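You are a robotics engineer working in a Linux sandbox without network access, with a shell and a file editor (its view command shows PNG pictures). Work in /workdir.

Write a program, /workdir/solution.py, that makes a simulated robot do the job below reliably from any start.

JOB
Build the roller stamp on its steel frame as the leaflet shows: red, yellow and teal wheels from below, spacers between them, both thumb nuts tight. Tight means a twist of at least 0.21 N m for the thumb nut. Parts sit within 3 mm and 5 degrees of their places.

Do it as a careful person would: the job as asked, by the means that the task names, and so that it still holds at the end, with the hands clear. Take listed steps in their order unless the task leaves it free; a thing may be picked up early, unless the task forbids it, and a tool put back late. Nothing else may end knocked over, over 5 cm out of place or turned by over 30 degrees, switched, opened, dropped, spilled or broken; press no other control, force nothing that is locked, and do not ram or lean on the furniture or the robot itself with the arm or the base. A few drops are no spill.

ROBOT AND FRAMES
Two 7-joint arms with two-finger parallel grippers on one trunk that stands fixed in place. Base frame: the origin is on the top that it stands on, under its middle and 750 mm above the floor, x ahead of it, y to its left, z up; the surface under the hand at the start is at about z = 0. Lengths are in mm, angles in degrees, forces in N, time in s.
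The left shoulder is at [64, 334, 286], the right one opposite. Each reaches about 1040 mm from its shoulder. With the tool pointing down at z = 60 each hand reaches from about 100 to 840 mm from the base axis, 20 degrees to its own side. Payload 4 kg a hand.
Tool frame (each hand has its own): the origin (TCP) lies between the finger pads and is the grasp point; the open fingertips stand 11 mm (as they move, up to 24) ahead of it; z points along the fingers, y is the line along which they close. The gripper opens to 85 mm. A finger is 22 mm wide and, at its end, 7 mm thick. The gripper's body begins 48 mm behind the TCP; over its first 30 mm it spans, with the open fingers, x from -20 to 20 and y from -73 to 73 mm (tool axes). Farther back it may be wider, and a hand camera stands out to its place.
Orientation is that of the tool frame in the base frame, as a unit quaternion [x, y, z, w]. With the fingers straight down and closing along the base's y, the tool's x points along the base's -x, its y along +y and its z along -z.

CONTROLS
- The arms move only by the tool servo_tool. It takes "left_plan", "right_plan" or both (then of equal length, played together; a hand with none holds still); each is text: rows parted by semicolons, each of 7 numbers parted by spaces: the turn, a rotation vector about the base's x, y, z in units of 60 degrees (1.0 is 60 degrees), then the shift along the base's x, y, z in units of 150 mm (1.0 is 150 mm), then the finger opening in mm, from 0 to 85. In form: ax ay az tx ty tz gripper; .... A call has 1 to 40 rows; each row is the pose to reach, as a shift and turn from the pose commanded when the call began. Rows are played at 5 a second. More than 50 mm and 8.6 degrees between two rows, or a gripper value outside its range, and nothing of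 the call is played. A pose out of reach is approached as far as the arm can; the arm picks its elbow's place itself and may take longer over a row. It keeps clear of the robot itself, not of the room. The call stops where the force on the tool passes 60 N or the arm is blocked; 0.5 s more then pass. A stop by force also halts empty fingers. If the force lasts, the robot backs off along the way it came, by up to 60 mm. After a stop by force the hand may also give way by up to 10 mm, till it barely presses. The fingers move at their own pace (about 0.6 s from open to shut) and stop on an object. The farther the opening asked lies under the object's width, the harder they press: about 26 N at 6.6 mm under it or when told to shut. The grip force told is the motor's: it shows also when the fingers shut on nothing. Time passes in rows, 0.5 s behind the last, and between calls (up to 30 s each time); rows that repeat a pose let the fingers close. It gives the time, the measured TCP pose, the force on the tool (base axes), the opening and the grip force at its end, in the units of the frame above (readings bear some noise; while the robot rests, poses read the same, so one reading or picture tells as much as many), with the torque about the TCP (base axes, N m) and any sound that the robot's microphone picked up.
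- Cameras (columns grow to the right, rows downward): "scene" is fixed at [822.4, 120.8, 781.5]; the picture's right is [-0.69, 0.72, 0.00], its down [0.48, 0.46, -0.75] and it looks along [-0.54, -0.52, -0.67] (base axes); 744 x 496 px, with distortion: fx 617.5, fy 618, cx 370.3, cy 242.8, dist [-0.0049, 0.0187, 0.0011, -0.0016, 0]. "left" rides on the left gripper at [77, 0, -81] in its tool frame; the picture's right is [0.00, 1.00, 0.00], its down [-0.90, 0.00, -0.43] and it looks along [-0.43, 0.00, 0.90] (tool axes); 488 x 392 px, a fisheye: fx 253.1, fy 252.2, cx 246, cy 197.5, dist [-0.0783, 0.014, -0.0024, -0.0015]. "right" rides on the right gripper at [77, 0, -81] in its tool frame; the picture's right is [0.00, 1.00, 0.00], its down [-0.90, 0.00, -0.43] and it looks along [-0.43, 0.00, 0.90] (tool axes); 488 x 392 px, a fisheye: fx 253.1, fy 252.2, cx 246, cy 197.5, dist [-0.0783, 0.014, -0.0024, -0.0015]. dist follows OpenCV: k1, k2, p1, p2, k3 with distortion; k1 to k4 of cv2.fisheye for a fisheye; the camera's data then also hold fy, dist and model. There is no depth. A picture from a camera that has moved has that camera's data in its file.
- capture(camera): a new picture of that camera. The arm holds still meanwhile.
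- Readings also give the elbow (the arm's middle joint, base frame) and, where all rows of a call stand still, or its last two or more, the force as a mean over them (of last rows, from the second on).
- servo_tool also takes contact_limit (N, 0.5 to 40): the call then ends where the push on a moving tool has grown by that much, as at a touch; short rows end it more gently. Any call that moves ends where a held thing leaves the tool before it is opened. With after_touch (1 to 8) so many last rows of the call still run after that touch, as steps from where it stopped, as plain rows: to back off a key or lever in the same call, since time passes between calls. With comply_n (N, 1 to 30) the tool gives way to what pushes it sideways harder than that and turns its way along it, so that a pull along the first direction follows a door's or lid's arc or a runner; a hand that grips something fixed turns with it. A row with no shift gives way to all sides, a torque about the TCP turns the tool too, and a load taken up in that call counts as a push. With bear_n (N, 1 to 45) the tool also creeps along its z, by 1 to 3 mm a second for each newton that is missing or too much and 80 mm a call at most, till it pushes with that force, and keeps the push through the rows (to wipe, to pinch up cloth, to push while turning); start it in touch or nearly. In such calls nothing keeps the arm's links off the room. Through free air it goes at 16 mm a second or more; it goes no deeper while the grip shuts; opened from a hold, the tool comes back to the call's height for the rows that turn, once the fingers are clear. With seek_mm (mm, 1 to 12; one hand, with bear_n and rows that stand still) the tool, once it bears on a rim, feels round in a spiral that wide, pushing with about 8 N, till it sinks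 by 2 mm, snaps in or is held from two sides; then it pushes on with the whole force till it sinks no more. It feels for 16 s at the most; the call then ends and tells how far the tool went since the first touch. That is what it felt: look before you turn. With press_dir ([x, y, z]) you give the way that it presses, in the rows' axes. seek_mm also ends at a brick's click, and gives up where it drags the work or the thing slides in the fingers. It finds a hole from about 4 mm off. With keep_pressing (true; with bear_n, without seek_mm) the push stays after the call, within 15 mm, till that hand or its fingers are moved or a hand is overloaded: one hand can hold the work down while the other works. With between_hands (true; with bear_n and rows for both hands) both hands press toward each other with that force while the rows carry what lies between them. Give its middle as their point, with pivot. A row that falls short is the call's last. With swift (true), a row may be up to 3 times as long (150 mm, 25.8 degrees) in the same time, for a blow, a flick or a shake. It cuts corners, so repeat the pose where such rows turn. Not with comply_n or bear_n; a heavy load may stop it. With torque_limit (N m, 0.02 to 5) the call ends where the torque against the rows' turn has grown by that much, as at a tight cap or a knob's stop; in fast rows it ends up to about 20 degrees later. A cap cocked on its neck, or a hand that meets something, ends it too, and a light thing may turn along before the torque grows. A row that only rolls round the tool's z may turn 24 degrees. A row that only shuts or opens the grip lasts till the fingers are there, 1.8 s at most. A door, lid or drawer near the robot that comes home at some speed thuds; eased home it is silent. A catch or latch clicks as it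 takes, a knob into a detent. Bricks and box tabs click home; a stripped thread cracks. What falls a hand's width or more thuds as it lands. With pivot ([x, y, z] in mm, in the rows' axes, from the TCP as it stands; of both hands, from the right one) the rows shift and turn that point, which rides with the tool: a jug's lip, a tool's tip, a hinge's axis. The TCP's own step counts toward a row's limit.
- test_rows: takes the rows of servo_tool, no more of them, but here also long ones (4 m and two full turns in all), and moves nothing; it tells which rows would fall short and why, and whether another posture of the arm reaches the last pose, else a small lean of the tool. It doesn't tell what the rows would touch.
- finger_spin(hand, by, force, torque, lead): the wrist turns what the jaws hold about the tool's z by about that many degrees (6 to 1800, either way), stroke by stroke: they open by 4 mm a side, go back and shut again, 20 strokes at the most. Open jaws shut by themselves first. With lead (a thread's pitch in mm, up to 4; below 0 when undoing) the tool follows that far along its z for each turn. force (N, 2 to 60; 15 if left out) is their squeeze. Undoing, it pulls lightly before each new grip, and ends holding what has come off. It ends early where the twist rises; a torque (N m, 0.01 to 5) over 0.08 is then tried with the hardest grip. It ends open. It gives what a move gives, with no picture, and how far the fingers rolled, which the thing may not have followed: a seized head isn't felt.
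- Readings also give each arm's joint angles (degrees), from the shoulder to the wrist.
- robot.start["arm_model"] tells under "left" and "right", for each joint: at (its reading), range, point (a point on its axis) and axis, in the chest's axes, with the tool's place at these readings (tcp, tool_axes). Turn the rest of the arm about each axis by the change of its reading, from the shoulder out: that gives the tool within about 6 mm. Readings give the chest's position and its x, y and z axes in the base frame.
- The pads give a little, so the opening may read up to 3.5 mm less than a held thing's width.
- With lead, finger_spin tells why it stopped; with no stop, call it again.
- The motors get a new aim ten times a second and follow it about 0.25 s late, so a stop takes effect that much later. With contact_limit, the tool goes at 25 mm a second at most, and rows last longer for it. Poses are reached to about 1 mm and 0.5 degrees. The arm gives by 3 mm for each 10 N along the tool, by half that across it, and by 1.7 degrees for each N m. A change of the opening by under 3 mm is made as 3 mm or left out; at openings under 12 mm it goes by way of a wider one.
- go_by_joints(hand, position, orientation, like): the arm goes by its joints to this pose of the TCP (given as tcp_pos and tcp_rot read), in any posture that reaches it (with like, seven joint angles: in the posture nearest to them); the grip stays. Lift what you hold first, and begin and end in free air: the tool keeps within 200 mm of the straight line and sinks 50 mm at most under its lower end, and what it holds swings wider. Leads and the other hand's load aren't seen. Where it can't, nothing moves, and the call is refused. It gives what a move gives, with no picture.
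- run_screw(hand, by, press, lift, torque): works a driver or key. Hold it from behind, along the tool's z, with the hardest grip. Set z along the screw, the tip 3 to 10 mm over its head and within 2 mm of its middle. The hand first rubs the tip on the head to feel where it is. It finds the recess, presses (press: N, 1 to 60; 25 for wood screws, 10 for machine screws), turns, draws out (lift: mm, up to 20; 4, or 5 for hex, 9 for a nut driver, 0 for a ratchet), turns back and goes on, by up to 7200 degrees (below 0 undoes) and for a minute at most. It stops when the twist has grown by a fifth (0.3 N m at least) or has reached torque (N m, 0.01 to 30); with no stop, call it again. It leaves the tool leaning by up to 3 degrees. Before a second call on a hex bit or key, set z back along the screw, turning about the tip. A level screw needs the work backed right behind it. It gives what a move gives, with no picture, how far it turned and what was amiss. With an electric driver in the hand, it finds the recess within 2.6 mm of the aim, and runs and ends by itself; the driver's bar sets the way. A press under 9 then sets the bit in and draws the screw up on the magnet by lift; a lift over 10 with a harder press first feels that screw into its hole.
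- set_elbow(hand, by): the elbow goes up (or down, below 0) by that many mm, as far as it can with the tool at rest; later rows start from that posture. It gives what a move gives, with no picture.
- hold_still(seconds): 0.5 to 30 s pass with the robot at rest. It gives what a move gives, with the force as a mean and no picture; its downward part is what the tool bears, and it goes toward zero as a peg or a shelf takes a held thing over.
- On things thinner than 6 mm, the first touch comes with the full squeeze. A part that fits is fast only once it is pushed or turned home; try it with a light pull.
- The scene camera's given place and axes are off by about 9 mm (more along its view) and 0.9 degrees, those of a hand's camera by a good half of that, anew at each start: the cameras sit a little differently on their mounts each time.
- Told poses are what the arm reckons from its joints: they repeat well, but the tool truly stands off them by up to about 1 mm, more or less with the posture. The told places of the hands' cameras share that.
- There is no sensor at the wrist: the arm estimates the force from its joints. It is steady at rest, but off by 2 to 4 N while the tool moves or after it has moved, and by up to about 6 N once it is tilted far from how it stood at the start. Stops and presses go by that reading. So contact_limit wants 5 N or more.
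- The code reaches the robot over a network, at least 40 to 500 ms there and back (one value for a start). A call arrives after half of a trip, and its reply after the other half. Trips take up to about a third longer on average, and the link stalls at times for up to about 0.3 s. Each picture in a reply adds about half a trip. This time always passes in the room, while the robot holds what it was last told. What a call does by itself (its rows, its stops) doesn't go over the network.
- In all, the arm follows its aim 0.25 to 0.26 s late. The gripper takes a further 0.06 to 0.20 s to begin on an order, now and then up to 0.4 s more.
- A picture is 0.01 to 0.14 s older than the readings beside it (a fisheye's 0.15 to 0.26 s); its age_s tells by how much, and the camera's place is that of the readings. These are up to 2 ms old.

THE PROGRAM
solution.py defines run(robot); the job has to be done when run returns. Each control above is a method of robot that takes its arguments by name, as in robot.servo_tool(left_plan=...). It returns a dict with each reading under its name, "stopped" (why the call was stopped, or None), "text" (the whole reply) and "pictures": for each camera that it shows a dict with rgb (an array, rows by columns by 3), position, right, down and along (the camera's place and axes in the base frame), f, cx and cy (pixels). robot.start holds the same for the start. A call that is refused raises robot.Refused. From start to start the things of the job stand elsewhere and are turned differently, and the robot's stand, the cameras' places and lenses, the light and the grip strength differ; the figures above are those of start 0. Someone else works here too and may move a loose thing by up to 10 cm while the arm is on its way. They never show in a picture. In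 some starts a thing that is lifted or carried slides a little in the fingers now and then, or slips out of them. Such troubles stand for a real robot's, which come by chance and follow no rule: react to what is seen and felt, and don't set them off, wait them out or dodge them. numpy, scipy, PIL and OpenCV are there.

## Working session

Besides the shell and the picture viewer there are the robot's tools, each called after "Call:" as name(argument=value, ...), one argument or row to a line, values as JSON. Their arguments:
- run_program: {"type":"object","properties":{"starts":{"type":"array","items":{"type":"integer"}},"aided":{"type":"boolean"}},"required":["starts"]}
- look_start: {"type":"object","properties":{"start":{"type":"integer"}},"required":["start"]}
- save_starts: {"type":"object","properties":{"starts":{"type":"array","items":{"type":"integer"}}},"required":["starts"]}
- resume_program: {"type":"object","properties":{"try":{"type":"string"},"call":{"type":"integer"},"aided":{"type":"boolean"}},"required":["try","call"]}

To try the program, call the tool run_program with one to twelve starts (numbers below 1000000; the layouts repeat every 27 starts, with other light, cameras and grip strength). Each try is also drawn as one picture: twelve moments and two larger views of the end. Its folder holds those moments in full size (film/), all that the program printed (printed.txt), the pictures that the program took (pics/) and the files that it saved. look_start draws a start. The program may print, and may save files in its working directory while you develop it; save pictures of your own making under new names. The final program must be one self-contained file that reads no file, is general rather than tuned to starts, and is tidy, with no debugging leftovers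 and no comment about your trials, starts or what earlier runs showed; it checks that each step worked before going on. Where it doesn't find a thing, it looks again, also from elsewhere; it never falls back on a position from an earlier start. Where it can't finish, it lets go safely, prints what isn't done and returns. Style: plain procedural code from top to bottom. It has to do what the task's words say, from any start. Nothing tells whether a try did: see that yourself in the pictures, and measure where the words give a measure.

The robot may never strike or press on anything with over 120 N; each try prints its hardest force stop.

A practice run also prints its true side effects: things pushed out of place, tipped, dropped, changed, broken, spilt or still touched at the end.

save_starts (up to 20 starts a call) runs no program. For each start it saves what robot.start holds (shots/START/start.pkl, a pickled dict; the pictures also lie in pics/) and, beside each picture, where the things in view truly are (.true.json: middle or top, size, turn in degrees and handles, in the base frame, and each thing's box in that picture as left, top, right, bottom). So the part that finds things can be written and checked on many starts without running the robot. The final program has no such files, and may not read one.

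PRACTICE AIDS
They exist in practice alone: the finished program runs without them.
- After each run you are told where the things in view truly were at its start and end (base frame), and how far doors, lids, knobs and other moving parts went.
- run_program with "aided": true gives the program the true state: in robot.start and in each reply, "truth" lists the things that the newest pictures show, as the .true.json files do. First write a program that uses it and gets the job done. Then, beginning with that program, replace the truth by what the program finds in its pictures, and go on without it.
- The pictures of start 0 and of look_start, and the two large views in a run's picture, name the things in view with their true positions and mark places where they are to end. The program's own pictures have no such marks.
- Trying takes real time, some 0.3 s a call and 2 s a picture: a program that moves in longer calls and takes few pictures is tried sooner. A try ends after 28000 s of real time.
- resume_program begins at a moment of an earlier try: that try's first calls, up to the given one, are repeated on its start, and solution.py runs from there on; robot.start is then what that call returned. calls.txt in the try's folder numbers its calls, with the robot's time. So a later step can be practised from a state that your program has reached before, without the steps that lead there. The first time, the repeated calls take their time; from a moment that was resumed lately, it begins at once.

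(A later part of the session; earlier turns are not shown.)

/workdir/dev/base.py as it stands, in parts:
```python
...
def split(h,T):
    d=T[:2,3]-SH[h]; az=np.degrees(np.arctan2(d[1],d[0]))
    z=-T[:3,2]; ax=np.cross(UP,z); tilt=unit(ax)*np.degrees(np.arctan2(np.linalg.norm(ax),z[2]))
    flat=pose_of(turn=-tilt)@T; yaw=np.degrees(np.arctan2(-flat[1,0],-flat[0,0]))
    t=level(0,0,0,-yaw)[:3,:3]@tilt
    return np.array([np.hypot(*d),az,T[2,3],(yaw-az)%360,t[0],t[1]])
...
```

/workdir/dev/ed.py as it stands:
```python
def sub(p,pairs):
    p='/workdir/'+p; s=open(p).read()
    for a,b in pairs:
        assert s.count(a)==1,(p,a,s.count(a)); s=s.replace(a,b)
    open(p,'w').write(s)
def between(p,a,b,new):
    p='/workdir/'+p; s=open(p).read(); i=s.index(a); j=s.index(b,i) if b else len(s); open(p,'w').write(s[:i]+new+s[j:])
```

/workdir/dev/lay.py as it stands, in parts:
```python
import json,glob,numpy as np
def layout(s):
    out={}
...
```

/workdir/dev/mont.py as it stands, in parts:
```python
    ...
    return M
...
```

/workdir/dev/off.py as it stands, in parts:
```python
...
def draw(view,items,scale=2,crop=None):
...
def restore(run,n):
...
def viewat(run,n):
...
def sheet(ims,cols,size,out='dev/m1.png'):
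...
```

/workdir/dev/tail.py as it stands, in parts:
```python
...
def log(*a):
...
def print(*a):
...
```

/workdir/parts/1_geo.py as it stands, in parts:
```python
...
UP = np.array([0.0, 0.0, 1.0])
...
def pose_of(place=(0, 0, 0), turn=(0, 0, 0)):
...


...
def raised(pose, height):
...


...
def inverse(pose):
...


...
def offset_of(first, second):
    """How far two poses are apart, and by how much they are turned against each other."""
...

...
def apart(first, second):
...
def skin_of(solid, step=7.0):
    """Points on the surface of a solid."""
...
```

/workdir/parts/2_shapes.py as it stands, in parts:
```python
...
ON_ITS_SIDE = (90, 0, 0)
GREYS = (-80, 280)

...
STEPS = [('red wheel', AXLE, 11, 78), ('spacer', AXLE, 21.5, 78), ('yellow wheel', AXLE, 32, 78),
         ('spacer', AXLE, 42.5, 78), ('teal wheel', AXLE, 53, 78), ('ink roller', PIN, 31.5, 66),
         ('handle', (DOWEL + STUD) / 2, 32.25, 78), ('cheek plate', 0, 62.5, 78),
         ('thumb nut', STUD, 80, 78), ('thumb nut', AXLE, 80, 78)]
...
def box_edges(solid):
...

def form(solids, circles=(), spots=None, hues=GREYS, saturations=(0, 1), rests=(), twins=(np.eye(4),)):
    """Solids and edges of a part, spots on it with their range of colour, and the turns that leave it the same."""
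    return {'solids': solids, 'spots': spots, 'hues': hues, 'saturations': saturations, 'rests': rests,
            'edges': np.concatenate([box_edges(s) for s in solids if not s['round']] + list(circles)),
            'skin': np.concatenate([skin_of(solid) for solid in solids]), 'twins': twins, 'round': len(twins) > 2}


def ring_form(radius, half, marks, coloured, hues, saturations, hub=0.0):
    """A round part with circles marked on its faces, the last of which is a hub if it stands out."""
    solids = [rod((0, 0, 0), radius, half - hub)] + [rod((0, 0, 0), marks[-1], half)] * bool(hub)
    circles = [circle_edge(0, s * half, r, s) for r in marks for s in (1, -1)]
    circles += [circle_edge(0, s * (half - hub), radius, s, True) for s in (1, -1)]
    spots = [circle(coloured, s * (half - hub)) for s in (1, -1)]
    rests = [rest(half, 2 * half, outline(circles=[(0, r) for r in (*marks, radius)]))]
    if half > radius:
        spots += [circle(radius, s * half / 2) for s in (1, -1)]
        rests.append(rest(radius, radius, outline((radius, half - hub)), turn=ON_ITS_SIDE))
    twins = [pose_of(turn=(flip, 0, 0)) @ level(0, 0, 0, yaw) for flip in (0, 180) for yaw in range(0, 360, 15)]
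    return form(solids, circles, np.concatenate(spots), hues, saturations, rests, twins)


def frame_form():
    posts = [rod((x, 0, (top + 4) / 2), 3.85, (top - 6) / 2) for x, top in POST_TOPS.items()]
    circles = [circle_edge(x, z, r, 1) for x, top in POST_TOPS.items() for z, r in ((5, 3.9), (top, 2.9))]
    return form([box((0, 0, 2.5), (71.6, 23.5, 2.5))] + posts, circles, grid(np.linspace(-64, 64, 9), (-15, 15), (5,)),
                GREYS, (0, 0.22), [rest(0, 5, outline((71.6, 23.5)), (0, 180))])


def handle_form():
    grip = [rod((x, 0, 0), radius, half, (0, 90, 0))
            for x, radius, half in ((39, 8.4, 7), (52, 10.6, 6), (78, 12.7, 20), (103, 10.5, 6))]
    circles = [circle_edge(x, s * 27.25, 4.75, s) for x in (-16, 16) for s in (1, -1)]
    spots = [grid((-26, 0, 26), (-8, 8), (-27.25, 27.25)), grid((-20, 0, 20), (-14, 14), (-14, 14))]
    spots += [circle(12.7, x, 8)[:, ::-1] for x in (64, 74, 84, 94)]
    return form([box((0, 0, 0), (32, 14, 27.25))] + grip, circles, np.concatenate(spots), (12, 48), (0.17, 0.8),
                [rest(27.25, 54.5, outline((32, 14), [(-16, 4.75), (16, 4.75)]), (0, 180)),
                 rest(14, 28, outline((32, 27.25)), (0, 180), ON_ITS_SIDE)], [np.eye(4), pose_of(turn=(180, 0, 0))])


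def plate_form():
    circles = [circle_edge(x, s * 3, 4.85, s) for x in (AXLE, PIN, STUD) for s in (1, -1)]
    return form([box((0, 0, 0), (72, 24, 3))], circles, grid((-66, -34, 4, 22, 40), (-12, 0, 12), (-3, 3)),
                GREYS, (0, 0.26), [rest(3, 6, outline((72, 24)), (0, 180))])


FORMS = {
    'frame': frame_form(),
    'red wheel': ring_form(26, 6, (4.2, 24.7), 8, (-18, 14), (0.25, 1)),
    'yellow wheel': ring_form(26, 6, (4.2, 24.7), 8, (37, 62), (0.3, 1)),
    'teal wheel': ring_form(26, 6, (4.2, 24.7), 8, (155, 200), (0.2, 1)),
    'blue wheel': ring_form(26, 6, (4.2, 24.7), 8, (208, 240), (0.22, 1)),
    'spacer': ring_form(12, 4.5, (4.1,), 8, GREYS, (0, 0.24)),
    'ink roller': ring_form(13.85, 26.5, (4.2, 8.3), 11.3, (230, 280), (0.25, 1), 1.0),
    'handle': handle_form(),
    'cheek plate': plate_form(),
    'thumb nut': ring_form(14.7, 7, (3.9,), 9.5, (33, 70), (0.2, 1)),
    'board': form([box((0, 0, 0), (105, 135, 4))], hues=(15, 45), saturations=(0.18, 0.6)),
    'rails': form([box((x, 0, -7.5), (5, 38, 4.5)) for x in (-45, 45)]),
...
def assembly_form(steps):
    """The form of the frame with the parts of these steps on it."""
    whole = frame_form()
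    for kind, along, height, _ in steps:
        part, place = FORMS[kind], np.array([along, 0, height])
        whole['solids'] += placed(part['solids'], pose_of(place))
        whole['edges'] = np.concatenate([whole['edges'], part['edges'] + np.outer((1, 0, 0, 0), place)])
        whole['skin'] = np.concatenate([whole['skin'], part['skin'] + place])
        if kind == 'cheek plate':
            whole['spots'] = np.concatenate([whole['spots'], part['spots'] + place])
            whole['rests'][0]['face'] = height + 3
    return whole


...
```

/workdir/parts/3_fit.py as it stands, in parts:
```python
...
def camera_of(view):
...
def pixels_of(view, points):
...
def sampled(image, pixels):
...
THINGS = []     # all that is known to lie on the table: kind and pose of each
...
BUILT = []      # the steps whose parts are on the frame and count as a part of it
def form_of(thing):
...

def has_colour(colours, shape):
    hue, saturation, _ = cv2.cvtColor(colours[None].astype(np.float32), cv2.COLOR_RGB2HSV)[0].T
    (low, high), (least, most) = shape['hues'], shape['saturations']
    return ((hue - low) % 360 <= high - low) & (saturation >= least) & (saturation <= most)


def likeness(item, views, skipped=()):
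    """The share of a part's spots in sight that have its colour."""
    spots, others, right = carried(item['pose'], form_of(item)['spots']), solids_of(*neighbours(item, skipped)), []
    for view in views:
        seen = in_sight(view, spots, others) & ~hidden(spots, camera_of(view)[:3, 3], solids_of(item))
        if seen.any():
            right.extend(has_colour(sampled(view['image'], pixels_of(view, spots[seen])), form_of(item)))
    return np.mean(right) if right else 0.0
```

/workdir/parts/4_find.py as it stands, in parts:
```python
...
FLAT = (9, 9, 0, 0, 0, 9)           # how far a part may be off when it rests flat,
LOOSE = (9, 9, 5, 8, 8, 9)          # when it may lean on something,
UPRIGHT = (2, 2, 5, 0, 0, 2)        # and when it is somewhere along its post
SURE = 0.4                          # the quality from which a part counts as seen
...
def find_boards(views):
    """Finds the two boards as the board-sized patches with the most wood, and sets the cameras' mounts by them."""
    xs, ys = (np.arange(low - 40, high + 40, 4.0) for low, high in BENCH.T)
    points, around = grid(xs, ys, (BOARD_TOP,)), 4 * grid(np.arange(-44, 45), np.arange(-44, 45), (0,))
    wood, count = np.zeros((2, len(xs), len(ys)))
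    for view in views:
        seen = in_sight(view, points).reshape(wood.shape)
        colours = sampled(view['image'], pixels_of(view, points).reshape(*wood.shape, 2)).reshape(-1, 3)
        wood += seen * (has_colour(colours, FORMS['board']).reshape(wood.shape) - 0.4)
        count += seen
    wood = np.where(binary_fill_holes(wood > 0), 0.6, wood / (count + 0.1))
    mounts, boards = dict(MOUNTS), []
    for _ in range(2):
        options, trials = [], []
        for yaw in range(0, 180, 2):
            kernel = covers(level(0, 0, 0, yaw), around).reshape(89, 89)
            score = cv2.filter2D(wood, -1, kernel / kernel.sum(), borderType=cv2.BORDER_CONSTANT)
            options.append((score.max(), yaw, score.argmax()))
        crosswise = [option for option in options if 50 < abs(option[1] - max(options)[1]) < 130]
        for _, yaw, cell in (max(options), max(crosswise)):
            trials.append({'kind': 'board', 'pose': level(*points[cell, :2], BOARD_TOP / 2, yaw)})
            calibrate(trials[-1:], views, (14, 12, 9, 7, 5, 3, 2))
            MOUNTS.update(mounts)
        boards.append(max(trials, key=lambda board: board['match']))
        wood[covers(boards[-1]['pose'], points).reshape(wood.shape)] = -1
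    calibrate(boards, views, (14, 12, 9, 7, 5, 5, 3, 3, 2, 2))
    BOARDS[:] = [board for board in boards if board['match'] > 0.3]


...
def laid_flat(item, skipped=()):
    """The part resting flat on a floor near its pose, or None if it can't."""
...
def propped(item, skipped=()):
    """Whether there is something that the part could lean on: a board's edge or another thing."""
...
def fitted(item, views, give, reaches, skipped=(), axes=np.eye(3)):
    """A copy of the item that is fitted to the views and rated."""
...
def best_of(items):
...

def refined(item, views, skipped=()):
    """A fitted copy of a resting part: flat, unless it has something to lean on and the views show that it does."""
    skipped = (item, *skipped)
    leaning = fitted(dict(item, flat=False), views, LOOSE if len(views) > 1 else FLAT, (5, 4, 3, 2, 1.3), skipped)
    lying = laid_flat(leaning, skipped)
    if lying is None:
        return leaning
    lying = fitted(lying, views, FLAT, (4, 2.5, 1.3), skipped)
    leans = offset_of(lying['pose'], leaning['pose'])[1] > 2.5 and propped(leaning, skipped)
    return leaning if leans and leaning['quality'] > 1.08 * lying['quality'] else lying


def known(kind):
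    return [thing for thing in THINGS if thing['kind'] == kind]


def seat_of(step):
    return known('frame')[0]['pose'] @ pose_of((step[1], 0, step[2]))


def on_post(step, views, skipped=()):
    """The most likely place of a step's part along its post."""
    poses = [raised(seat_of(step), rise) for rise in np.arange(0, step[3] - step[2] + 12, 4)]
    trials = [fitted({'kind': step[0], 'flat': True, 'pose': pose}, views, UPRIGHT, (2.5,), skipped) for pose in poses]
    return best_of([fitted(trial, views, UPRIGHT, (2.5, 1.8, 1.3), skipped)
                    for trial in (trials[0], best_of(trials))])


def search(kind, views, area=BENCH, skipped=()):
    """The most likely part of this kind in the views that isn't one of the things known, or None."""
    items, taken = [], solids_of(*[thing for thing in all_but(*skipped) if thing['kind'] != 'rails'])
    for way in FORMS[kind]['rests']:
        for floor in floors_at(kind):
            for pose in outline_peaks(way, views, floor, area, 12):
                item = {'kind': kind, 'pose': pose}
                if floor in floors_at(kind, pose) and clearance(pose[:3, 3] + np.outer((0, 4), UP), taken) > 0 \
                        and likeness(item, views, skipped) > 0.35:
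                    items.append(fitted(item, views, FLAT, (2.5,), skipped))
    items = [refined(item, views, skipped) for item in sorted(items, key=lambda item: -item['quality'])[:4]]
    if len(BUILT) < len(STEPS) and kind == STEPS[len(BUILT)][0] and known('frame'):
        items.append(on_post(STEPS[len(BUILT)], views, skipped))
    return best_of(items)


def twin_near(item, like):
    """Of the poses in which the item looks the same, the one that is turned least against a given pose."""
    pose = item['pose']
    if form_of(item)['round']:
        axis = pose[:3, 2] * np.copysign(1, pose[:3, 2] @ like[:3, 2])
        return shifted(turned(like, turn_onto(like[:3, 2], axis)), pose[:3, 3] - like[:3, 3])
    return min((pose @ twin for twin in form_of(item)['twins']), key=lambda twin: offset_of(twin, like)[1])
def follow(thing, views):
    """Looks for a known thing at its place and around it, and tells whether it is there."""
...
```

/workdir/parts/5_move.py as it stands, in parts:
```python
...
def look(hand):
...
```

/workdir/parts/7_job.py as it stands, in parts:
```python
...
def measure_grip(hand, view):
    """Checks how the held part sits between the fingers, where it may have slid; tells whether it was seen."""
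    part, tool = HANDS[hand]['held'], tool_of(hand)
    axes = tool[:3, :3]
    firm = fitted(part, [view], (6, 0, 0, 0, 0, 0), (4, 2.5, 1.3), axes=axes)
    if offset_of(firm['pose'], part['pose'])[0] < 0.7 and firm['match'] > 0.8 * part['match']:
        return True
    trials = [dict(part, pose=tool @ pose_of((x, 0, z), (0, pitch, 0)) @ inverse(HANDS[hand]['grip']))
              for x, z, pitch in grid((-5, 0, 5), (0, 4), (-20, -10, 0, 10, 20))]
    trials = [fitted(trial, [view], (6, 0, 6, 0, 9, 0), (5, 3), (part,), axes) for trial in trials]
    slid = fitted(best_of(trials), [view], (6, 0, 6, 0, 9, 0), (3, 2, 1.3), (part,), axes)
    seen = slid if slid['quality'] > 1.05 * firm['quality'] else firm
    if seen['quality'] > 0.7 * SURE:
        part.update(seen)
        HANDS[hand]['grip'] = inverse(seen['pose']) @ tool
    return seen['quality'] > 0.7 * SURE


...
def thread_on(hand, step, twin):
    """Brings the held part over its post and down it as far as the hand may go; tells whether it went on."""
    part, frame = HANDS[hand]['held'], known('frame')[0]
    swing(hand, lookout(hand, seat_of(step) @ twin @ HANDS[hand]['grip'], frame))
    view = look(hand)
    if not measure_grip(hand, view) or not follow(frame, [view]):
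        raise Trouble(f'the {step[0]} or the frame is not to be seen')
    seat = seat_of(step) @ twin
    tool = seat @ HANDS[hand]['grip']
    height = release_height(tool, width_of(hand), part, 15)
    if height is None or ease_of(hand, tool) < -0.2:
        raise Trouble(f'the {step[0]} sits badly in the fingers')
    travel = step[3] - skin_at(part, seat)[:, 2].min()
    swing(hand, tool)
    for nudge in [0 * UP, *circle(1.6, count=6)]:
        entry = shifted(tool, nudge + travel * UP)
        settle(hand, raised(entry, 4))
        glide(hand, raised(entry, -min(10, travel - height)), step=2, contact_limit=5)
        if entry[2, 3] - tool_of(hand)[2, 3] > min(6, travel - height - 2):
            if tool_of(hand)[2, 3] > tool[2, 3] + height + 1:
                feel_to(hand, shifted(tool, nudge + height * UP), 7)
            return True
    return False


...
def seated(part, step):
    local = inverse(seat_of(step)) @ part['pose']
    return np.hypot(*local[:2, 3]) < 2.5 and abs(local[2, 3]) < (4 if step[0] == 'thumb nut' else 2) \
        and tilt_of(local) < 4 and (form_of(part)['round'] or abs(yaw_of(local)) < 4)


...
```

```bash
cd /workdir; cat > dev/lg <<'EOF'
#!/bin/bash
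# dev/lg run [from] [to] : compact log
awk -v a=${2:-0} -v b=${3:-99999} '$1+0>=a && $1+0<=b' runs/$1/log.txt | grep -v "follow True [3-9]" | sed -e 's/ stopped in row \([0-9]*\) ([a-z]* hand): touch.*/ touch \1/; s/  */ /g; s/ dyaw 0.0//; s/ tilt 0\/0//; s/ tilt 0.0//; s/\[ /[/g; s/ Q \[[^]]*\]//; s/servo_tool //; s/contact_limit/cl/' | cut -c1-${4:-170}
EOF
grep -E "firm|took|grip [TF]" runs/021_start9/log.txt runs/021_start3/log.txt | cut -d: -f2- | sed 's/  */ /g' | cut -c1-110; dev/lg 021_start9 225 370; tail -n1 runs/021_start*/log.txt
```

```text
 25 68 took False 26.0 
 40 91 took True 8.0 [ 0.2 -0.8 0.1]
 42 93 firm 0.01 m 0.65 / 0.79
 42 93 grip True [0. 0. 0.] [0. 0. 0.] ERR [ 0.6 -0.5 0.9] dyaw -1.1 tilt 0/1
 64 133 took True 51.6 [-0.4 -0.1 0.4]
 66 137 firm 0.14 m 0.46 / 0.53
 66 137 grip True [0. 0. 0.] [0. 0. 0.] ERR [0. 0.4 0. ] dyaw 0.0 tilt 0/0
 92 175 took True 23.6 [-0.4 0.4 0.2]
 95 183 firm 0.67 m 0.47 / 0.77
 95 183 grip True [ 0.7 0. -2.2] [0. 0.4 0. ] ERR [-0. 0.9 2.6] dyaw 0.0 tilt 1/0
 121 228 took True 22.0 [-0.4 0.4 0.5]
 123 230 firm 0.46 m 0.50 / 0.39
 123 230 grip True [0. 0. 0.] [0. 0. 0.] ERR [ 0.1 -2.4 2.3] dyaw 0.0 tilt 0/2
 147 266 took True 23.6 [-0.5 0.6 0.7]
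 149 270 firm 0.04 m 0.51 / 0.62
 149 270 grip True [0. 0. 0.] [0. 0. 0.] ERR [-0.9 0.7 0.4] dyaw 0.0 tilt 0/0
 179 316 took True 51.1 [0.1 0.5 0.4]
 181 320 firm 0.36 m 0.51 / 0.52
 181 320 grip True [0. 0. 0.] [0. 0. 0.] ERR [0. 0.4 0. ] dyaw 0.0 tilt 0/0
 208 360 took True 23.6 [-1.2 0.2 0.5]
 210 365 firm 0.93 m 0.65 / 0.76
 210 365 grip True [ 0.9 0. -0. ] [ 0. -0. 0.] ERR [ 0. 0.4 -0.5] dyaw 0.0 tilt 0/0
 246 418 took True 52.0 [0.1 0.5 0.5]
 248 422 firm 0.47 m 0.49 / 0.53
 248 422 grip True [0. 0. 0.] [0. 0. 0.] ERR [-0.7 -0.2 0.1] dyaw 0.0 tilt 0/0
 275 460 took True 27.6 [-0.9 0.2 -0.1]
 278 467 firm 0.40 m 0.55 / 0.77
 278 467 grip True [-0.4 0. -0. ] [-0. 0. 0.] ERR [ 0.1 -1. -0.3] dyaw 0.0 tilt 0/0
 300 503 took True 28.1 [-0.2 0.3 0. ]
 303 511 firm 0.16 m 0.74 / 0.61
 303 511 grip True [0. 0. 0.] [0. 0. 0.] ERR [-0.4 0.1 0.5] dyaw -0.1 tilt 0/0
 328 555 took True 28.1 [0.9 0.5 0.9]
 331 562 firm 0.08 m 0.28 / 0.59
 331 562 grip True [-2.9 -0. 3.2] [-0. -0.2 -0. ] ERR [-1. 3.9 -3.8] dyaw 0.2 tilt 0/1
 355 598 took True 28.1 [0.1 0.4 0.3]
 358 606 firm 0.67 m 0.62 / 0.63
 358 606 grip True [0. 0. 0.] [0. 0. 0.] ERR [ 0.3 -0.2 -0.2] dyaw 0.0 tilt 0/0
 380 645 took False 48.4 
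 386 658 took False 48.4 
 403 686 took True 48.0 [0. 0.4 0.2]
 405 689 firm 0.21 m 0.63 / 0.64
 405 689 grip True [0. 0. 0.] [0. 0. 0.] ERR [ 0.1 -0.5 -0.5] dyaw 0.3 tilt 0/0
 40 78 took True 7.9 [-0. 0.1 -0. ]
 42 80 firm 0.07 m 0.10 / 0.64
 42 80 grip True [-14.9 0. 8.3] [ -0. -10.4 0. ] ERR [-1.1 1.1 -2.6] dyaw 3.7 tilt 10/10
 67 117 took True 51.7 [-0.8 0.3 0.4]
 69 121 firm 0.09 m 0.52 / 0.57
 69 121 grip True [0. 0. 0.] [0. 0. 0.] ERR [ 0.1 1.3 -0.1] dyaw 0.0 tilt 0/1
 92 146 took True 23.5 [ 0.8 0.9 -0.3]
 94 148 firm 0.45 m 0.66 / 0.74
 94 148 grip True [0. 0. 0.] [0. 0. 0.] ERR [-1.4 -0.2 -0.1] dyaw 0.0 tilt 0/0
 121 181 took True 51.9 [0.9 0.9 0.4]
 123 184 firm 0.02 m 0.46 / 0.57
 123 184 grip True [0. 0. 0.] [0. 0. 0.] ERR [ 0.8 -0.9 -0.1] dyaw 0.0 tilt 0/0
 149 218 took True 23.5 [0.7 0.9 0.1]
 152 224 firm 0.71 m 0.45 / 0.75
 152 224 grip True [-0.7 -0. 0. ] [-0. -0. 0.] ERR [ 0. -1.2 -0.3] dyaw 0.0 tilt 0/0
 195 273 took True 50.8 [-0.9 0.4 -0.4]
 197 276 firm 0.11 m 0.53 / 0.55
 197 276 grip True [0. 0. 0.] [0. 0. 0.] ERR [-0.7 0. -0. ] dyaw 0.0 tilt 0/0
 225 308 took True 27.5 [ 0. 0.9 -0.2]
 228 316 firm 0.07 m 0.59 / 0.78
 228 316 grip True [-0.1 -0. -0. ] [-0. 0. 0.] ERR [ 0.6 -1. 0.1] dyaw 0.0 tilt 0/0
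 249 350 took True 27.9 [0.2 1. 0.4]
 251 352 firm 0.15 m 0.67 / 0.67
 251 352 grip True [0. 0. 0.] [0. 0. 0.] ERR [-1.1 0.5 0.1] dyaw -0.0 tilt 0/0
 278 394 took True 48.0 [ 1.3 0.2 -0.5]
 280 397 firm 0.43 m 0.74 / 0.69
 280 397 grip True [0. 0. 0.] [0. 0. 0.] ERR [0. 0.2 0. ] dyaw 0.2 tilt 0/0
 282 402 firm 0.54 m 0.77 / 0.69
 282 402 grip True [0. 0. 0.] [0. 0. 0.] ERR [ 0. -0.6 0.1] dyaw -0.0 tilt 1/0
 310 444 took True 48.0 [-0.2 1. -0.1]
 312 447 firm 0.15 m 0.75 / 0.65
 312 447 grip True [0. 0. 0.] [0. 0. 0.] ERR [-1.3 0.6 0.3] dyaw -0.4 tilt 0/0
 314 451 firm 1.17 m 0.60 / 0.65
 314 451 grip True [ 1.3 -0. -1.1] [ 0. 0.3 -0. ] ERR [-1.6 0.9 0.9] dyaw -0.1 tilt 1/0
 347 504 took True 48.0 [-0.5 1.2 0.3]
 349 507 firm 0.04 m 0.49 / 0.66
 349 507 grip True [ 0.8 -0. -1.9] [0. 1. 0.] ERR [-1.8 -0.2 2. ] dyaw -0.5 tilt 1/0
 228 393 thread True [315.9 -403. 43.6] seat [316.3 -404.4 42.5]
 232 397 follow True 2 frame [324. -350.6 0. ] yaw 81.1 q 0.52 m 0.52 n 627 ERR [0. -0.6 0. ] dyaw 0.1
 232 397 follow True 2 spacer [316. -403.7 43.4] yaw 81.1 tilt 0.3 q 0.70 m 0.70 n 75 LEANS ERR [-0. -0.7 1.4]
 232 397 ==== WORK add_part (('teal wheel', -54.0, 53, 78),)
 232 397 TAKE teal wheel right cost 0.00 grip 0.00 w 52 pick [-65. 371. 53. 0. 24. 130.] place [-16. 266. 92. -0. 19. 263.] at [316. -404. 53.]
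 237 403 follow True 1 teal wheel [215.5 -667. 14. ] yaw 165.0 q 0.55 m 0.55 n 169 ERR [0.5 -1. -0. ]
 239 408 follow True 1 teal wheel [215.3 -667.1 14. ] yaw 165.0 q 0.54 m 0.54 n 172 ERR [0.3 -1.1 -0. ]
 246 418 took True 52.0 [0.1 0.5 0.5]
 248 422 firm 0.47 m 0.49 / 0.53
 248 422 grip True [0. 0. 0.] [0. 0. 0.] ERR [-0.7 -0.2 0.1]
 248 422 follow True 1 frame [324.8 -349.9 -0. ] yaw 81.0 q 0.60 m 0.60 n 344 ERR [0.8 0.1 -0. ] dyaw -0.0
 254 432 . right {'cl': 7} [317.5, -403.6, 88.0] F [-0.8, 0.6, 4.0] w 52.0 touch 3
 254 433 thread True [317. -403.6 71.5] seat [316.3 -403.2 53. ]
 258 436 follow True 2 frame [324.8 -350.7 -0. ] yaw 81.0 q 0.52 m 0.52 n 628 ERR [-0.2 -0.7 -0. ] dyaw -0.0
 258 436 follow True 2 teal wheel [316.1 -403.3 52.4] yaw 81.0 tilt 3.3 q 0.53 m 0.53 n 306 LEANS ERR [0.1 0.7 -0.6] tilt 3/0
 258 436 ==== WORK add_part (('ink roller', -13.5, 31.5, 66),)
 258 436 TAKE ink roller right cost 0.00 grip 0.00 w 28 pick [-44. 389. 88. 0. 31. 211.] place [-7. 265. 85. 0. 17. 92.] at [323. -364. 31.]
 264 444 follow True 1 ink roller [340.2 -598.4 34.5] yaw 105.0 q 0.89 m 0.89 n 131 ERR [0.2 -0.4 -0.5]
 269 451 follow True 1 ink roller [340.5 -598.3 34.5] yaw 105.0 q 0.88 m 0.88 n 132 ERR [0.5 -0.3 -0.5]
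 275 460 took True 27.6 [-0.9 0.2 -0.1]
 278 467 firm 0.40 m 0.55 / 0.77
 278 467 grip True [-0.4 0. -0. ] [-0. 0. 0.] ERR [0.1 -1. -0.3]
 278 467 follow True 1 frame [325.2 -350.7 -0. ] yaw 81.1 q 0.58 m 0.58 n 581 ERR [0.2 -0.7 -0. ] dyaw 0.1
 284 480 thread True [323.5 -364.3 31.7] seat [323.1 -364.1 31.5]
 288 483 follow True 2 frame [325.4 -350.9 0. ] yaw 81.0 q 0.57 m 0.57 n 802 ERR [0.4 -0.9 0. ] dyaw -0.0
 288 483 follow True 2 ink roller [323.7 -363.8 32.6] yaw 81.1 tilt 0.4 q 0.80 m 0.80 n 230 LEANS ERR [0.7 0.2 0.6]
 288 483 ==== WORK add_part (('handle', 42.0, 32.25, 78),)
 288 483 TAKE handle right cost 0.00 grip 0.00 w 28 pick [45. 284. 89. 0. 20. 132.] place [7. 276. 86. -0. 19. 286.] at [332. -309. 32.]
 293 490 follow True 1 handle [260.3 -116.8 35.2] yaw -87.5 q 0.50 m 0.50 n 177 ERR [1. -0.7 0.2] dyaw -0.5
 296 495 follow True 1 handle [260.1 -116.8 35.2] yaw -87.5 q 0.52 m 0.52 n 177 ERR [0.8 -0.8 0.2] dyaw -0.5
 300 503 took True 28.1 [-0.2 0.3 0. ]
 303 511 firm 0.16 m 0.74 / 0.61
 303 511 grip True [0. 0. 0.] [0. 0. 0.] ERR [-0.4 0.1 0.5] dyaw -0.1
 303 511 follow True 1 frame [325.1 -350.2 -0. ] yaw 80.6 q 0.55 m 0.55 n 613 ERR [0.1 -0.2 -0. ] dyaw -0.4
 307 518 . right {'cl': 7} [334.5, -297.3, 123.1] F [-1.7, -0.4, 4.8] w 28.1 touch 2
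 307 519 thread True [332.2 -308.9 93.1] seat [331.9 -308.8 32.2]
 310 520 follow True 2 frame [324.8 -350.8 -0. ] yaw 80.9 q 0.66 m 0.66 n 816 ERR [-0.2 0.2 -0. ] dyaw -0.1
 310 520 follow True 2 handle [330.8 -308.5 30.1] yaw 81.2 tilt 1.1 q 0.74 m 0.74 n 298 LEANS ERR [-0.2 1. -1.2] dyaw 0.2 tilt 1/0
 310 520 TAKE handle right cost 0.02 grip 0.00 w 28 pick [6. 273. 84. 3. 18. 101.] place [-50. 326. 89. 0. 25. 220.] at [270. -568. 35.]
 316 535 follow True 1 handle [331.2 -309.7 33. ] yaw 81.2 q 0.66 m 0.66 n 164 ERR [0.1 -0.1 1. ] dyaw 0.2
 321 543 follow True 1 handle [331.3 -310.2 33. ] yaw 81.0 q 0.63 m 0.63 n 159 LEANS ERR [0.3 -0.7 1. ]
 328 555 took True 28.1 [0.9 0.5 0.9]
 328 555 PUT right [270. -568. 35.] -90
 331 562 firm 0.08 m 0.28 / 0.59
 331 562 grip True [-2.9 -0. 3.2] [-0. -0.2 -0. ] ERR [-1. 3.9 -3.8] dyaw 0.2 tilt 0/1
 338 574 follow True 2 handle [269.9 -571.1 35.2] yaw -88.3 q 0.60 m 0.60 n 347 ERR [0. -0.1 0.2] dyaw 0.7
 338 574 TAKE handle right cost 0.00 grip 0.00 w 28 pick [-50. 329. 89. 0. 25. 218.] place [7. 275. 86. -0. 19. 106.] at [331. -309. 32.]
 343 579 follow True 1 handle [270.4 -571.1 35.2] yaw -88.6 q 0.56 m 0.56 n 180 ERR [0.4 -0. 0.2] dyaw 0.4
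 348 586 follow True 1 handle [270.2 -571.2 35.2] yaw -88.4 q 0.60 m 0.60 n 178 ERR [0.3 -0.2 0.2] dyaw 0.6
 355 598 took True 28.1 [0.1 0.4 0.3]
 358 606 firm 0.67 m 0.62 / 0.63
 358 606 grip True [0. 0. 0.] [0. 0. 0.] ERR [0.3 -0.2 -0.2]
 358 606 follow True 1 frame [325. -351.2 -0. ] yaw 81.4 q 0.71 m 0.71 n 304 ERR [0. -0.2 -0. ] dyaw 0.4
 364 618 thread True [331.4 -310. 32.5] seat [331.3 -309.6 32.2]
 368 622 follow False 2 frame [325. -351.2 -0. ] yaw 81.4 q 0.71 m 0.71 n 304 ERR [0. -0.2 -0. ] dyaw 0.4
 368 622 PRINT Trying again: the handle is not to be seen on its post
 368 622 AROUND [332. -297. 118.]
==> runs/021_start3/log.txt <==
 438   695 END real 355 cpu 68

==> runs/021_start9/log.txt <==
 492   901 END real 447 cpu 83
```

```bash
cd /workdir && dev/lg 021_start9 86 150 150; dev/lg 021_start9 369 430 150; cat > dev/see.py <<'EOF'
exec(open('/workdir/dev/off.py').read())
# see.py size cols run:n:kind[,kind][:raw] ...   (state as of the following dump, so the fit's result shows)
ims=[]
for a in sys.argv[3:]:
    run,n,kinds,*o=a.split(':'); run='runs/'+run; n=int(n)
    ns=sorted(int(p.split('_')[-1][:-4]) for p in glob.glob(run+'/state_*.pkl'))
    restore(run,[k for k in ns if k>n][0] if 'next' in o else n); v=viewat(run,n)
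    its=[t for k in kinds.split(',') for t in THINGS if k and k in t['kind']]
    if len(its)>1 and 'all' not in o: its=[min(its,key=lambda t:apart(t['pose'],camera_of(v)))]
    ims.append(draw(v,its,4,600) if its and 'full' not in o else draw(v,its,2))
sheet(ims,int(sys.argv[2]),int(sys.argv[1]))
EOF
python3 dev/see.py 480 4 021_start9:95:spacer 021_start9:331:handle 021_start9:368:frame 021_start9:405:plate 021_start3:42:frame 021_start3:280:frame 021_start3:349:plate 021_start3:349:frame
```

```text
 87 166 follow True 1 spacer [313.6 -660.6 12.5] yaw 75.0 q 0.70 m 0.70 n 63 ERR [0.6 0.4 -0.5]
 92 175 took True 23.6 [-0.4 0.4 0.2]
 95 183 firm 0.67 m 0.47 / 0.77
 95 183 grip True [0.7 0. -2.2] [0. 0.4 0. ] ERR [-0. 0.9 2.6] tilt 1/0
 95 183 follow True 1 frame [324.8 -350.3 -0. ] yaw 80.9 q 0.59 m 0.59 n 405 ERR [0.8 -0.3 -0. ] dyaw -0.1
 100 190 . right {'cl': 5} [315.5, -403.8, 91.2] F [-2.0, -0.6, 5.0] w 23.6 touch 8
 101 193 . right {'cl': 7} [315.6, -403.8, 91.1] F [-1.1, -0.7, 2.6] w 23.6 touch 2
 101 194 thread True [315.9 -403.6 72.4] seat [316.2 -403.6 21.5]
 105 197 follow True 2 frame [324.7 -350.3 -0. ] yaw 80.7 q 0.61 m 0.61 n 994 ERR [0.7 -0.3 -0. ] dyaw -0.3
 105 197 follow True 2 spacer [316. -402.9 23.7] yaw 80.9 tilt 1.3 q 0.66 m 0.66 n 83 LEANS ERR [-0. 0.1 1.7] tilt 1/0
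 105 197 TAKE spacer right cost 1.07 grip 0.00 w 24 pick [-15. 262. 68. -5. 12. 240.] place [-46. 300. 57. 0. 15. 209.] at [270. -544. 12.]
 111 212 follow True 1 spacer [316.2 -404.8 23.7] yaw 110.9 tilt 1.3 q 0.67 m 0.67 n 43 LEANS ERR [0.2 -1.8 1.7] tilt 1/0
 116 220 follow True 1 spacer [316.3 -404.9 23.7] yaw 110.9 tilt 1.3 q 0.62 m 0.62 n 46 LEANS ERR [0.3 -1.9 1.7] tilt 1/0
 121 228 took True 22.0 [-0.4 0.4 0.5]
 121 228 PUT right [270. -544. 12.] 105
 123 230 firm 0.46 m 0.50 / 0.39
 123 230 grip True [0. 0. 0.] [0. 0. 0.] ERR [0.1 -2.4 2.3] tilt 0/2
 125 232 . right {'cl': 6} [270.3, -544.3, 35.9] F [-1.7, -0.3, 3.7] w 22.0 touch 18
 126 237 . right {'cl': 6} [270.5, -544.4, 35.9] F [-1.4, -0.6, 3.2] w 22.0 touch 1
 130 242 follow True 2 spacer [270. -542.2 12.5] yaw 105.0 q 0.68 m 0.68 n 124 ERR [0. -0.2 -0.5]
 130 242 TAKE spacer right cost 0.20 grip 0.00 w 24 pick [-45. 299. 57. 0. 15. 150.] place [-16. 266. 66. -0. 13. 263.] at [316. -404. 21.]
 135 248 follow True 1 spacer [270.3 -542.8 12.5] yaw 165.0 q 0.72 m 0.72 n 61 ERR [0.3 -0.8 -0.5]
 140 257 follow True 1 spacer [270.3 -542.7 12.5] yaw 165.0 q 0.71 m 0.71 n 63 ERR [0.3 -0.7 -0.5]
 147 266 took True 23.6 [-0.5 0.6 0.7]
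 149 270 firm 0.04 m 0.51 / 0.62
 149 270 grip True [0. 0. 0.] [0. 0. 0.] ERR [-0.9 0.7 0.4]
 149 270 follow True 1 frame [324.2 -350.3 -0. ] yaw 80.5 q 0.64 m 0.64 n 434 ERR [0.2 -0.3 -0. ] dyaw -0.5
 375 636 missing []
 375 636 TAKE handle right cost 0.02 grip 0.00 w 28 pick [3. 264. 85. -4. 16. 285.] place [-50. 326. 89. 0. 25. 220.] at [270. -568. 35.]
 380 645 follow True 1 handle [331.7 -307.6 27.3] yaw -98.6 q 0.72 m 0.72 n 116 LEANS ERR [-11.1 -75.2 -4.7] dyaw -179.6
 380 645 took False 48.4 
 380 645 TAKE handle right cost 0.00 grip 0.00 w 28 pick [2. 270. 81. -0. 17. 101.] place [-51. 321. 89. -0. 24. 69.] at [270. -568. 35.]
 386 658 follow True 1 handle [331.5 -310.8 31.6] yaw 81.3 q 0.67 m 0.67 n 162 ERR [0.4 -1.3 -0.4] dyaw 0.3
 386 658 took False 48.4 
 386 658 slow work_at 24
 386 658 ==== WORK add_part (('cheek plate', 0, 62.5, 78),)
 386 658 TAKE cheek plate right cost 0.29 grip 0.00 w 48 pick [63. 271. 59. -0. 12. 165.] place [-5. 266. 101. -0. 22. 94.] at [325. -351. 63.]
 391 666 follow True 1 cheek plate [182.1 -87.8 20. ] yaw 78.8 q 0.75 m 0.75 n 182 ERR [0.1 0.2 0. ] dyaw -0.2
 396 674 follow True 1 cheek plate [182.3 -88. 20. ] yaw 78.7 q 0.73 m 0.73 n 160 ERR [0.3 -0. 0. ] dyaw -0.3
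 403 686 took True 48.0 [0. 0.4 0.2]
 405 689 firm 0.21 m 0.63 / 0.64
 405 689 grip True [0. 0. 0.] [0. 0. 0.] ERR [0.1 -0.5 -0.5] dyaw 0.3
 405 689 follow True 1 frame [325.6 -351.2 -0. ] yaw 81.5 q 0.57 m 0.57 n 160 ERR [0.6 -0.2 -0. ] dyaw 0.5
 411 699 thread True [325.4 -351.3 62.5] seat [325.6 -351.2 62.5]
 415 703 follow False 2 frame [325.6 -351.2 -0. ] yaw 81.5 q 0.57 m 0.57 n 160 ERR [0.6 -0.2 -0. ] dyaw 0.5
 415 703 PRINT Trying again: the cheek plate is not to be seen on its post
 415 703 AROUND [325. -351. 115.]
 422 718 follow False 3 frame [325.6 -351.2 -0. ] yaw 81.5 q 0.57 m 0.57 n 160 ERR [0.6 -0.2 -0. ] dyaw 0.5
 422 718 missing ['frame']
```

View /workdir/dev/m1.png

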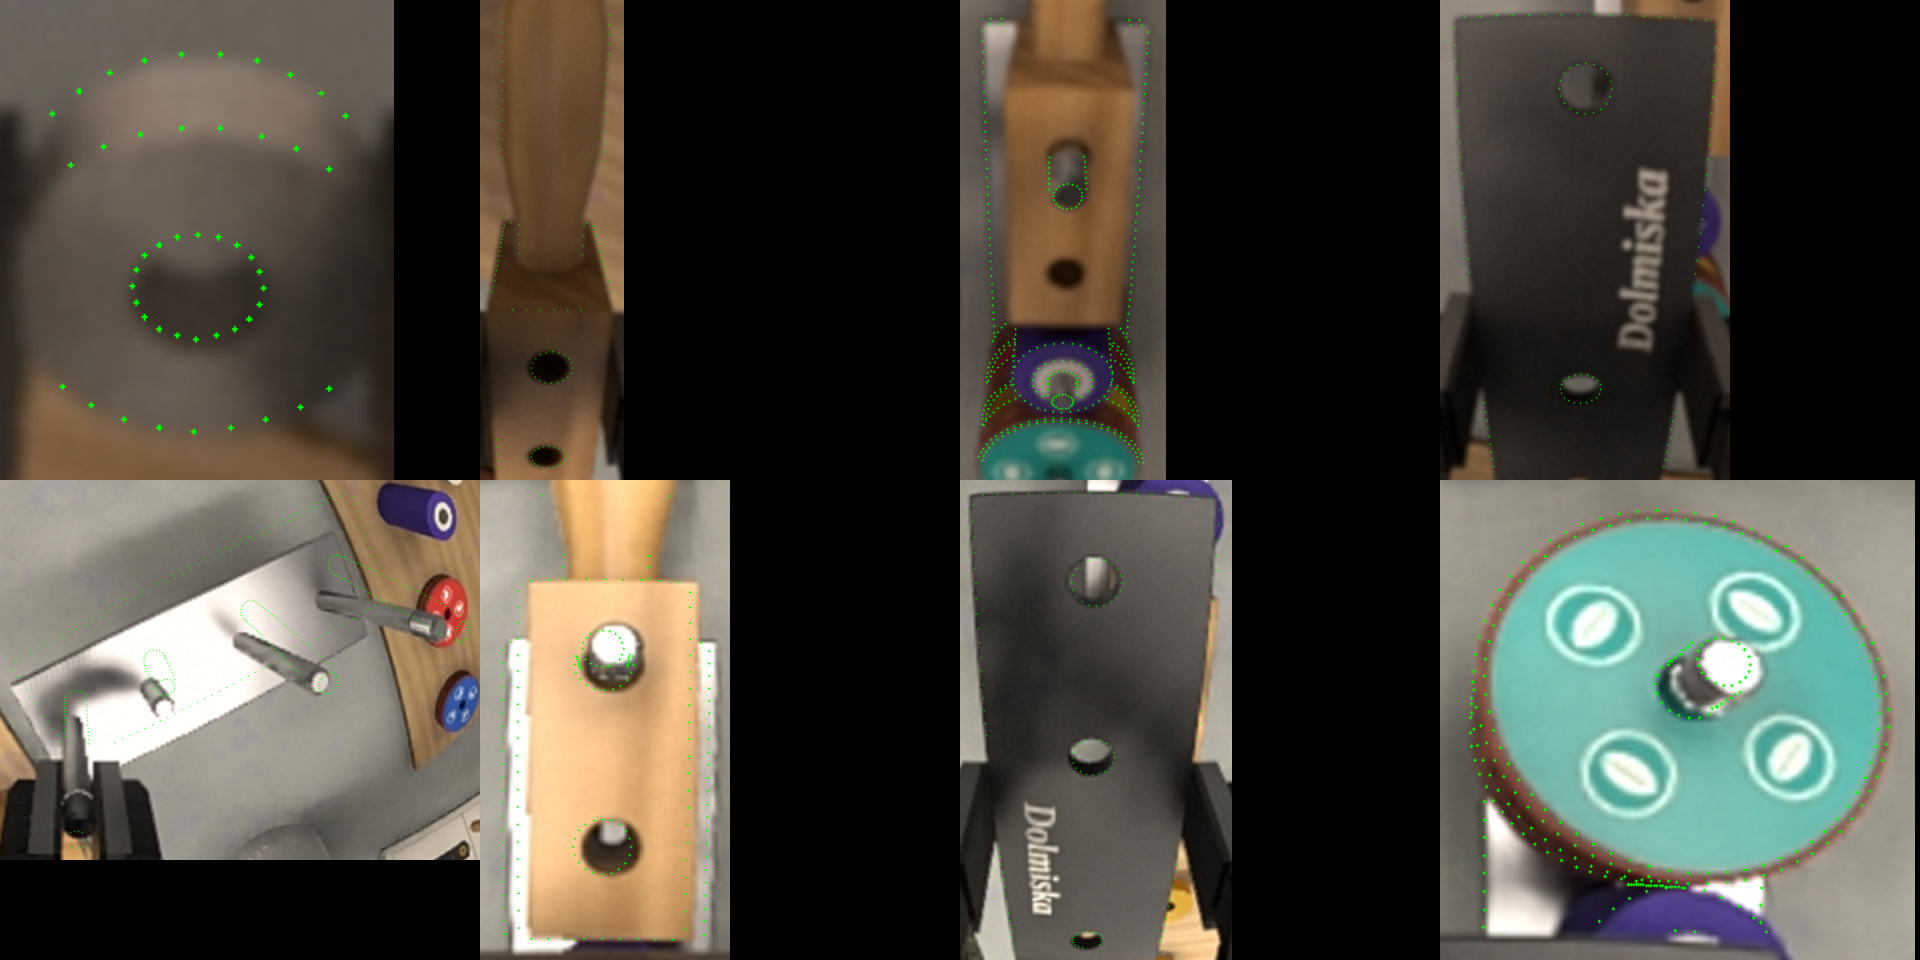

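```bash
cd /workdir && python3 - <<'EOF'
exec(open('/workdir/dev/ed.py').read())
between('parts/2_shapes.py','def form(','def ring_form(','''def form(solids, circles=(), spots=np.zeros((0, 3)), colour=(0, 0, 0, 0), rests=(), twins=(np.eye(4),)):
    """Solids and edges of a part, spots with their range of hue and saturation, and the turns that keep its look."""
    return {'solids': solids, 'spots': spots, 'colours': np.tile(colour, (len(spots), 1)), 'rests': rests,
            'edges': np.concatenate([box_edges(s) for s in solids if not s['round']] + list(circles)),
            'skin': np.concatenate([skin_of(solid) for solid in solids]), 'twins': twins, 'round': len(twins) > 2}


''')
sub('parts/2_shapes.py',[("GREYS = (-80, 280)","GREYS, WOOD = (-80, 280), (15, 45, 0.18, 0.6)"),
("coloured, hues, saturations, hub=0.0)","coloured, colour, hub=0.0)"),
("np.concatenate(spots), hues, saturations, rests, twins)","np.concatenate(spots), colour, rests, twins)"),
("GREYS, (0, 0.22), [rest","(*GREYS, 0, 0.22), [rest"),("(12, 48), (0.17, 0.8)","(12, 48, 0.17, 0.8)"),("GREYS, (0, 0.26), [","(*GREYS, 0, 0.26), ["),
("(-18, 14), (0.25, 1)","(-18, 14, 0.25, 1)"),("(37, 62), (0.3, 1)","(37, 62, 0.3, 1)"),("(155, 200), (0.2, 1)","(155, 200, 0.2, 1)"),("(208, 240), (0.22, 1)","(208, 240, 0.22, 1)"),
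("8, GREYS, (0, 0.24))","8, (*GREYS, 0, 0.24))"),("(230, 280), (0.25, 1)","(230, 280, 0.25, 1)"),("(33, 70), (0.2, 1)","(33, 70, 0.2, 1)"),
("(105, 135, 4))], hues=(15, 45), saturations=(0.18, 0.6))","(105, 135, 4))])"),
("""        whole['skin'] = np.concatenate([whole['skin'], part['skin'] + place])
        if kind == 'cheek plate':
            whole['spots'] = np.concatenate([whole['spots'], part['spots'] + place])
""","""        for key, shift in (('skin', place), ('spots', place), ('colours', 0)):
            whole[key] = np.concatenate([whole[key], part[key] + shift])
        if kind == 'cheek plate':
""")])
between('parts/3_fit.py','def has_colour(','def likeness(','''def has_colour(colours, ranges):
    hue, saturation, _ = cv2.cvtColor(colours[None].astype(np.float32), cv2.COLOR_RGB2HSV)[0].T
    low, high, least, most = np.transpose(ranges)
    return ((hue - low) % 360 <= high - low) & (saturation >= least) & (saturation <= most)


''')
sub('parts/3_fit.py',[("right.extend(has_colour(sampled(view['image'], pixels_of(view, spots[seen])), form_of(item)))","colours = sampled(view['image'], pixels_of(view, spots[seen]))\n            right.extend(has_colour(colours, form_of(item)['colours'][seen]))")])
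sub('parts/4_find.py',[("has_colour(colours, FORMS['board'])","has_colour(colours, WOOD)"),
("UPRIGHT = (2, 2, 5, 0, 0, 2)        # and","UPRIGHT = (0, 0, 5, 0, 0, 0)        # and")])
between('parts/4_find.py','def refined(','def search(','''def known(kind):
    return [thing for thing in THINGS if thing['kind'] == kind]


def seat_of(step):
    return known('frame')[0]['pose'] @ pose_of((step[1], 0, step[2]))


def step_due(kind):
    """The next step to be done, if it takes a part of this kind and the frame is known."""
    return next((step for step in STEPS[len(BUILT):][:1] if step[0] == kind and known('frame')), None)


def on_post(step, views, skipped=()):
    """The most likely place of a step's part along its post."""
    poses = [raised(seat_of(step), rise) for rise in np.arange(0, step[3] - step[2] + 12, 4)]
    trials = [fitted({'kind': step[0], 'flat': True, 'pose': pose}, views, UPRIGHT, (3,), skipped) for pose in poses]
    trials = [fitted(trial, views, UPRIGHT, (2.5, 2), skipped) for trial in (trials[0], best_of(trials))]
    return best_of([fitted(trial, views, FLAT, (2, 1.3), skipped) for trial in trials])


def refined(item, views, skipped=()):
    """A fitted copy of a resting part: flat, unless it has something to lean on and the views show that it does."""
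    skipped, step = (item, *skipped), step_due(item['kind'])
    if step and apart(item['pose'], seat_of(step)) < 5:
        threaded = on_post(step, views, skipped)
        if threaded['quality'] >= SURE:
            return threaded
    leaning = fitted(dict(item, flat=False), views, LOOSE if len(views) > 1 else FLAT, (5, 4, 3, 2, 1.3), skipped)
    lying = laid_flat(leaning, skipped)
    if lying is None:
        return leaning
    lying = fitted(lying, views, FLAT, (4, 2.5, 1.3), skipped)
    leans = offset_of(lying['pose'], leaning['pose'])[1] > 2.5 and propped(leaning, skipped)
    return leaning if leans and leaning['quality'] > 1.08 * lying['quality'] else lying


''')
sub('parts/4_find.py',[("""    if len(BUILT) < len(STEPS) and kind == STEPS[len(BUILT)][0] and known('frame'):
        items.append(on_post(STEPS[len(BUILT)], views, skipped))""","""    if step_due(kind):
        items.append(on_post(step_due(kind), views, skipped))""")])
sub('parts/7_job.py',[("[0] < 0.7 and firm['match'] > 0.8 * part['match']","[0] < 1.2 and firm['match'] > 0.55 * part['match']"),
("slid['quality'] > 1.05 * firm['quality']","slid['quality'] > 1.2 * firm['quality']"),
("nudge + height * UP), 7)","nudge + height * UP), 12)"),
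("abs(local[2, 3]) < (4 if step[0] == 'thumb nut' else 2)","abs(local[2, 3]) < (4 if step[0] == 'thumb nut' else 2.5)")])
EOF
dev/mk; cat > dev/t8.py <<'EOF'
exec(open('/workdir/dev/off.py').read())
import re
# replay the checks after each mount
for run in sys.argv[1:]:
    run='runs/'+run; caps=[int(l.split()[0]) for l in open(run+'/calls.txt') if l.split()[-1]=='capture']
    for l in open(run+'/log.txt'):
        if ' thread True' in l:
            n=int(l.split()[0]); a,b=[c for c in caps if c>n][:2]
            restore(run,a); views=[viewat(run,a),viewat(run,b)]; step=STEPS[len(BUILT)]; part=min(known(step[0]),key=lambda t:apart(t['pose'],seat_of(step))); fr=known('frame')[0]
            t=time.time(); r=follow(fr,views),follow(part,views); loc=inverse(seat_of(step))@part['pose']
            print(n,step[0],r,'fq %.2f m %.2f pq %.2f m %.2f'%(fr['quality'],fr['match'],part['quality'],part['match']),loc[:3,3],seated(part,step),'%.1f'%(time.time()-t))
EOF
python3 dev/t8.py 021_start9 021_start3
```

```text
72 red wheel (True, True) fq 0.62 m 0.62 pq 0.56 m 0.56 [-0.16 -0.05 -2.56] False 1.1
101 spacer (True, True) fq 0.61 m 0.61 pq 0.63 m 0.63 [ 0.12 -0.02  0.5 ] True 2.2
162 spacer (True, True) fq 0.63 m 0.63 pq 0.75 m 0.75 [ 0.03 -0.49  0.76] True 1.2
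187 yellow wheel (True, True) fq 0.61 m 0.61 pq 0.46 m 0.46 [-0.24 -0.35  0.71] True 2.2
228 spacer (True, True) fq 0.52 m 0.52 pq 0.71 m 0.71 [ 0.32 -0.23  0.79] True 1.4
254 teal wheel (True, True) fq 0.52 m 0.52 pq 0.48 m 0.48 [0.04 0.24 0.42] True 1.1
284 ink roller (True, True) fq 0.56 m 0.56 pq 0.76 m 0.76 [ 0.16 -0.35  0.13] True 3.9
307 handle (True, True) fq 0.66 m 0.66 pq 0.67 m 0.67 [ 0.11  0.75 -1.14] True 6.2
364 handle (True, True) fq 0.49 m 0.49 pq 0.62 m 0.62 [-0.28 -0.02  0.62] True 3.9
411 cheek plate (True, True) fq 0.40 m 0.40 pq 0.60 m 0.60 [ 0.03 -0.35  0.98] True 3.4
75 red wheel (True, True) fq 0.75 m 0.75 pq 0.66 m 0.66 [ 0.12 -0.03  0.61] True 2.1
100 spacer (True, True) fq 0.72 m 0.72 pq 0.63 m 0.63 [-0.08 -0.3  -1.6 ] True 0.9
129 yellow wheel (True, True) fq 0.62 m 0.62 pq 0.60 m 0.60 [0.59 0.19 0.13] True 1.1
177 spacer (True, True) fq 0.62 m 0.62 pq 0.72 m 0.72 [ 0.28 -0.01  0.76] True 2.4
203 teal wheel (True, True) fq 0.59 m 0.59 pq 0.56 m 0.56 [-0.32  0.06 -0.98] True 2.8
232 ink roller (True, True) fq 0.60 m 0.60 pq 0.78 m 0.78 [0.08 0.57 0.91] True 4.5
255 handle (True, True) fq 0.62 m 0.62 pq 0.67 m 0.67 [-0.02  0.13 -0.5 ] True 6.1
356 cheek plate (True, True) fq 0.67 m 0.67 pq 0.73 m 0.73 [-0.58 -0.13  0.88] True 4.2
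```

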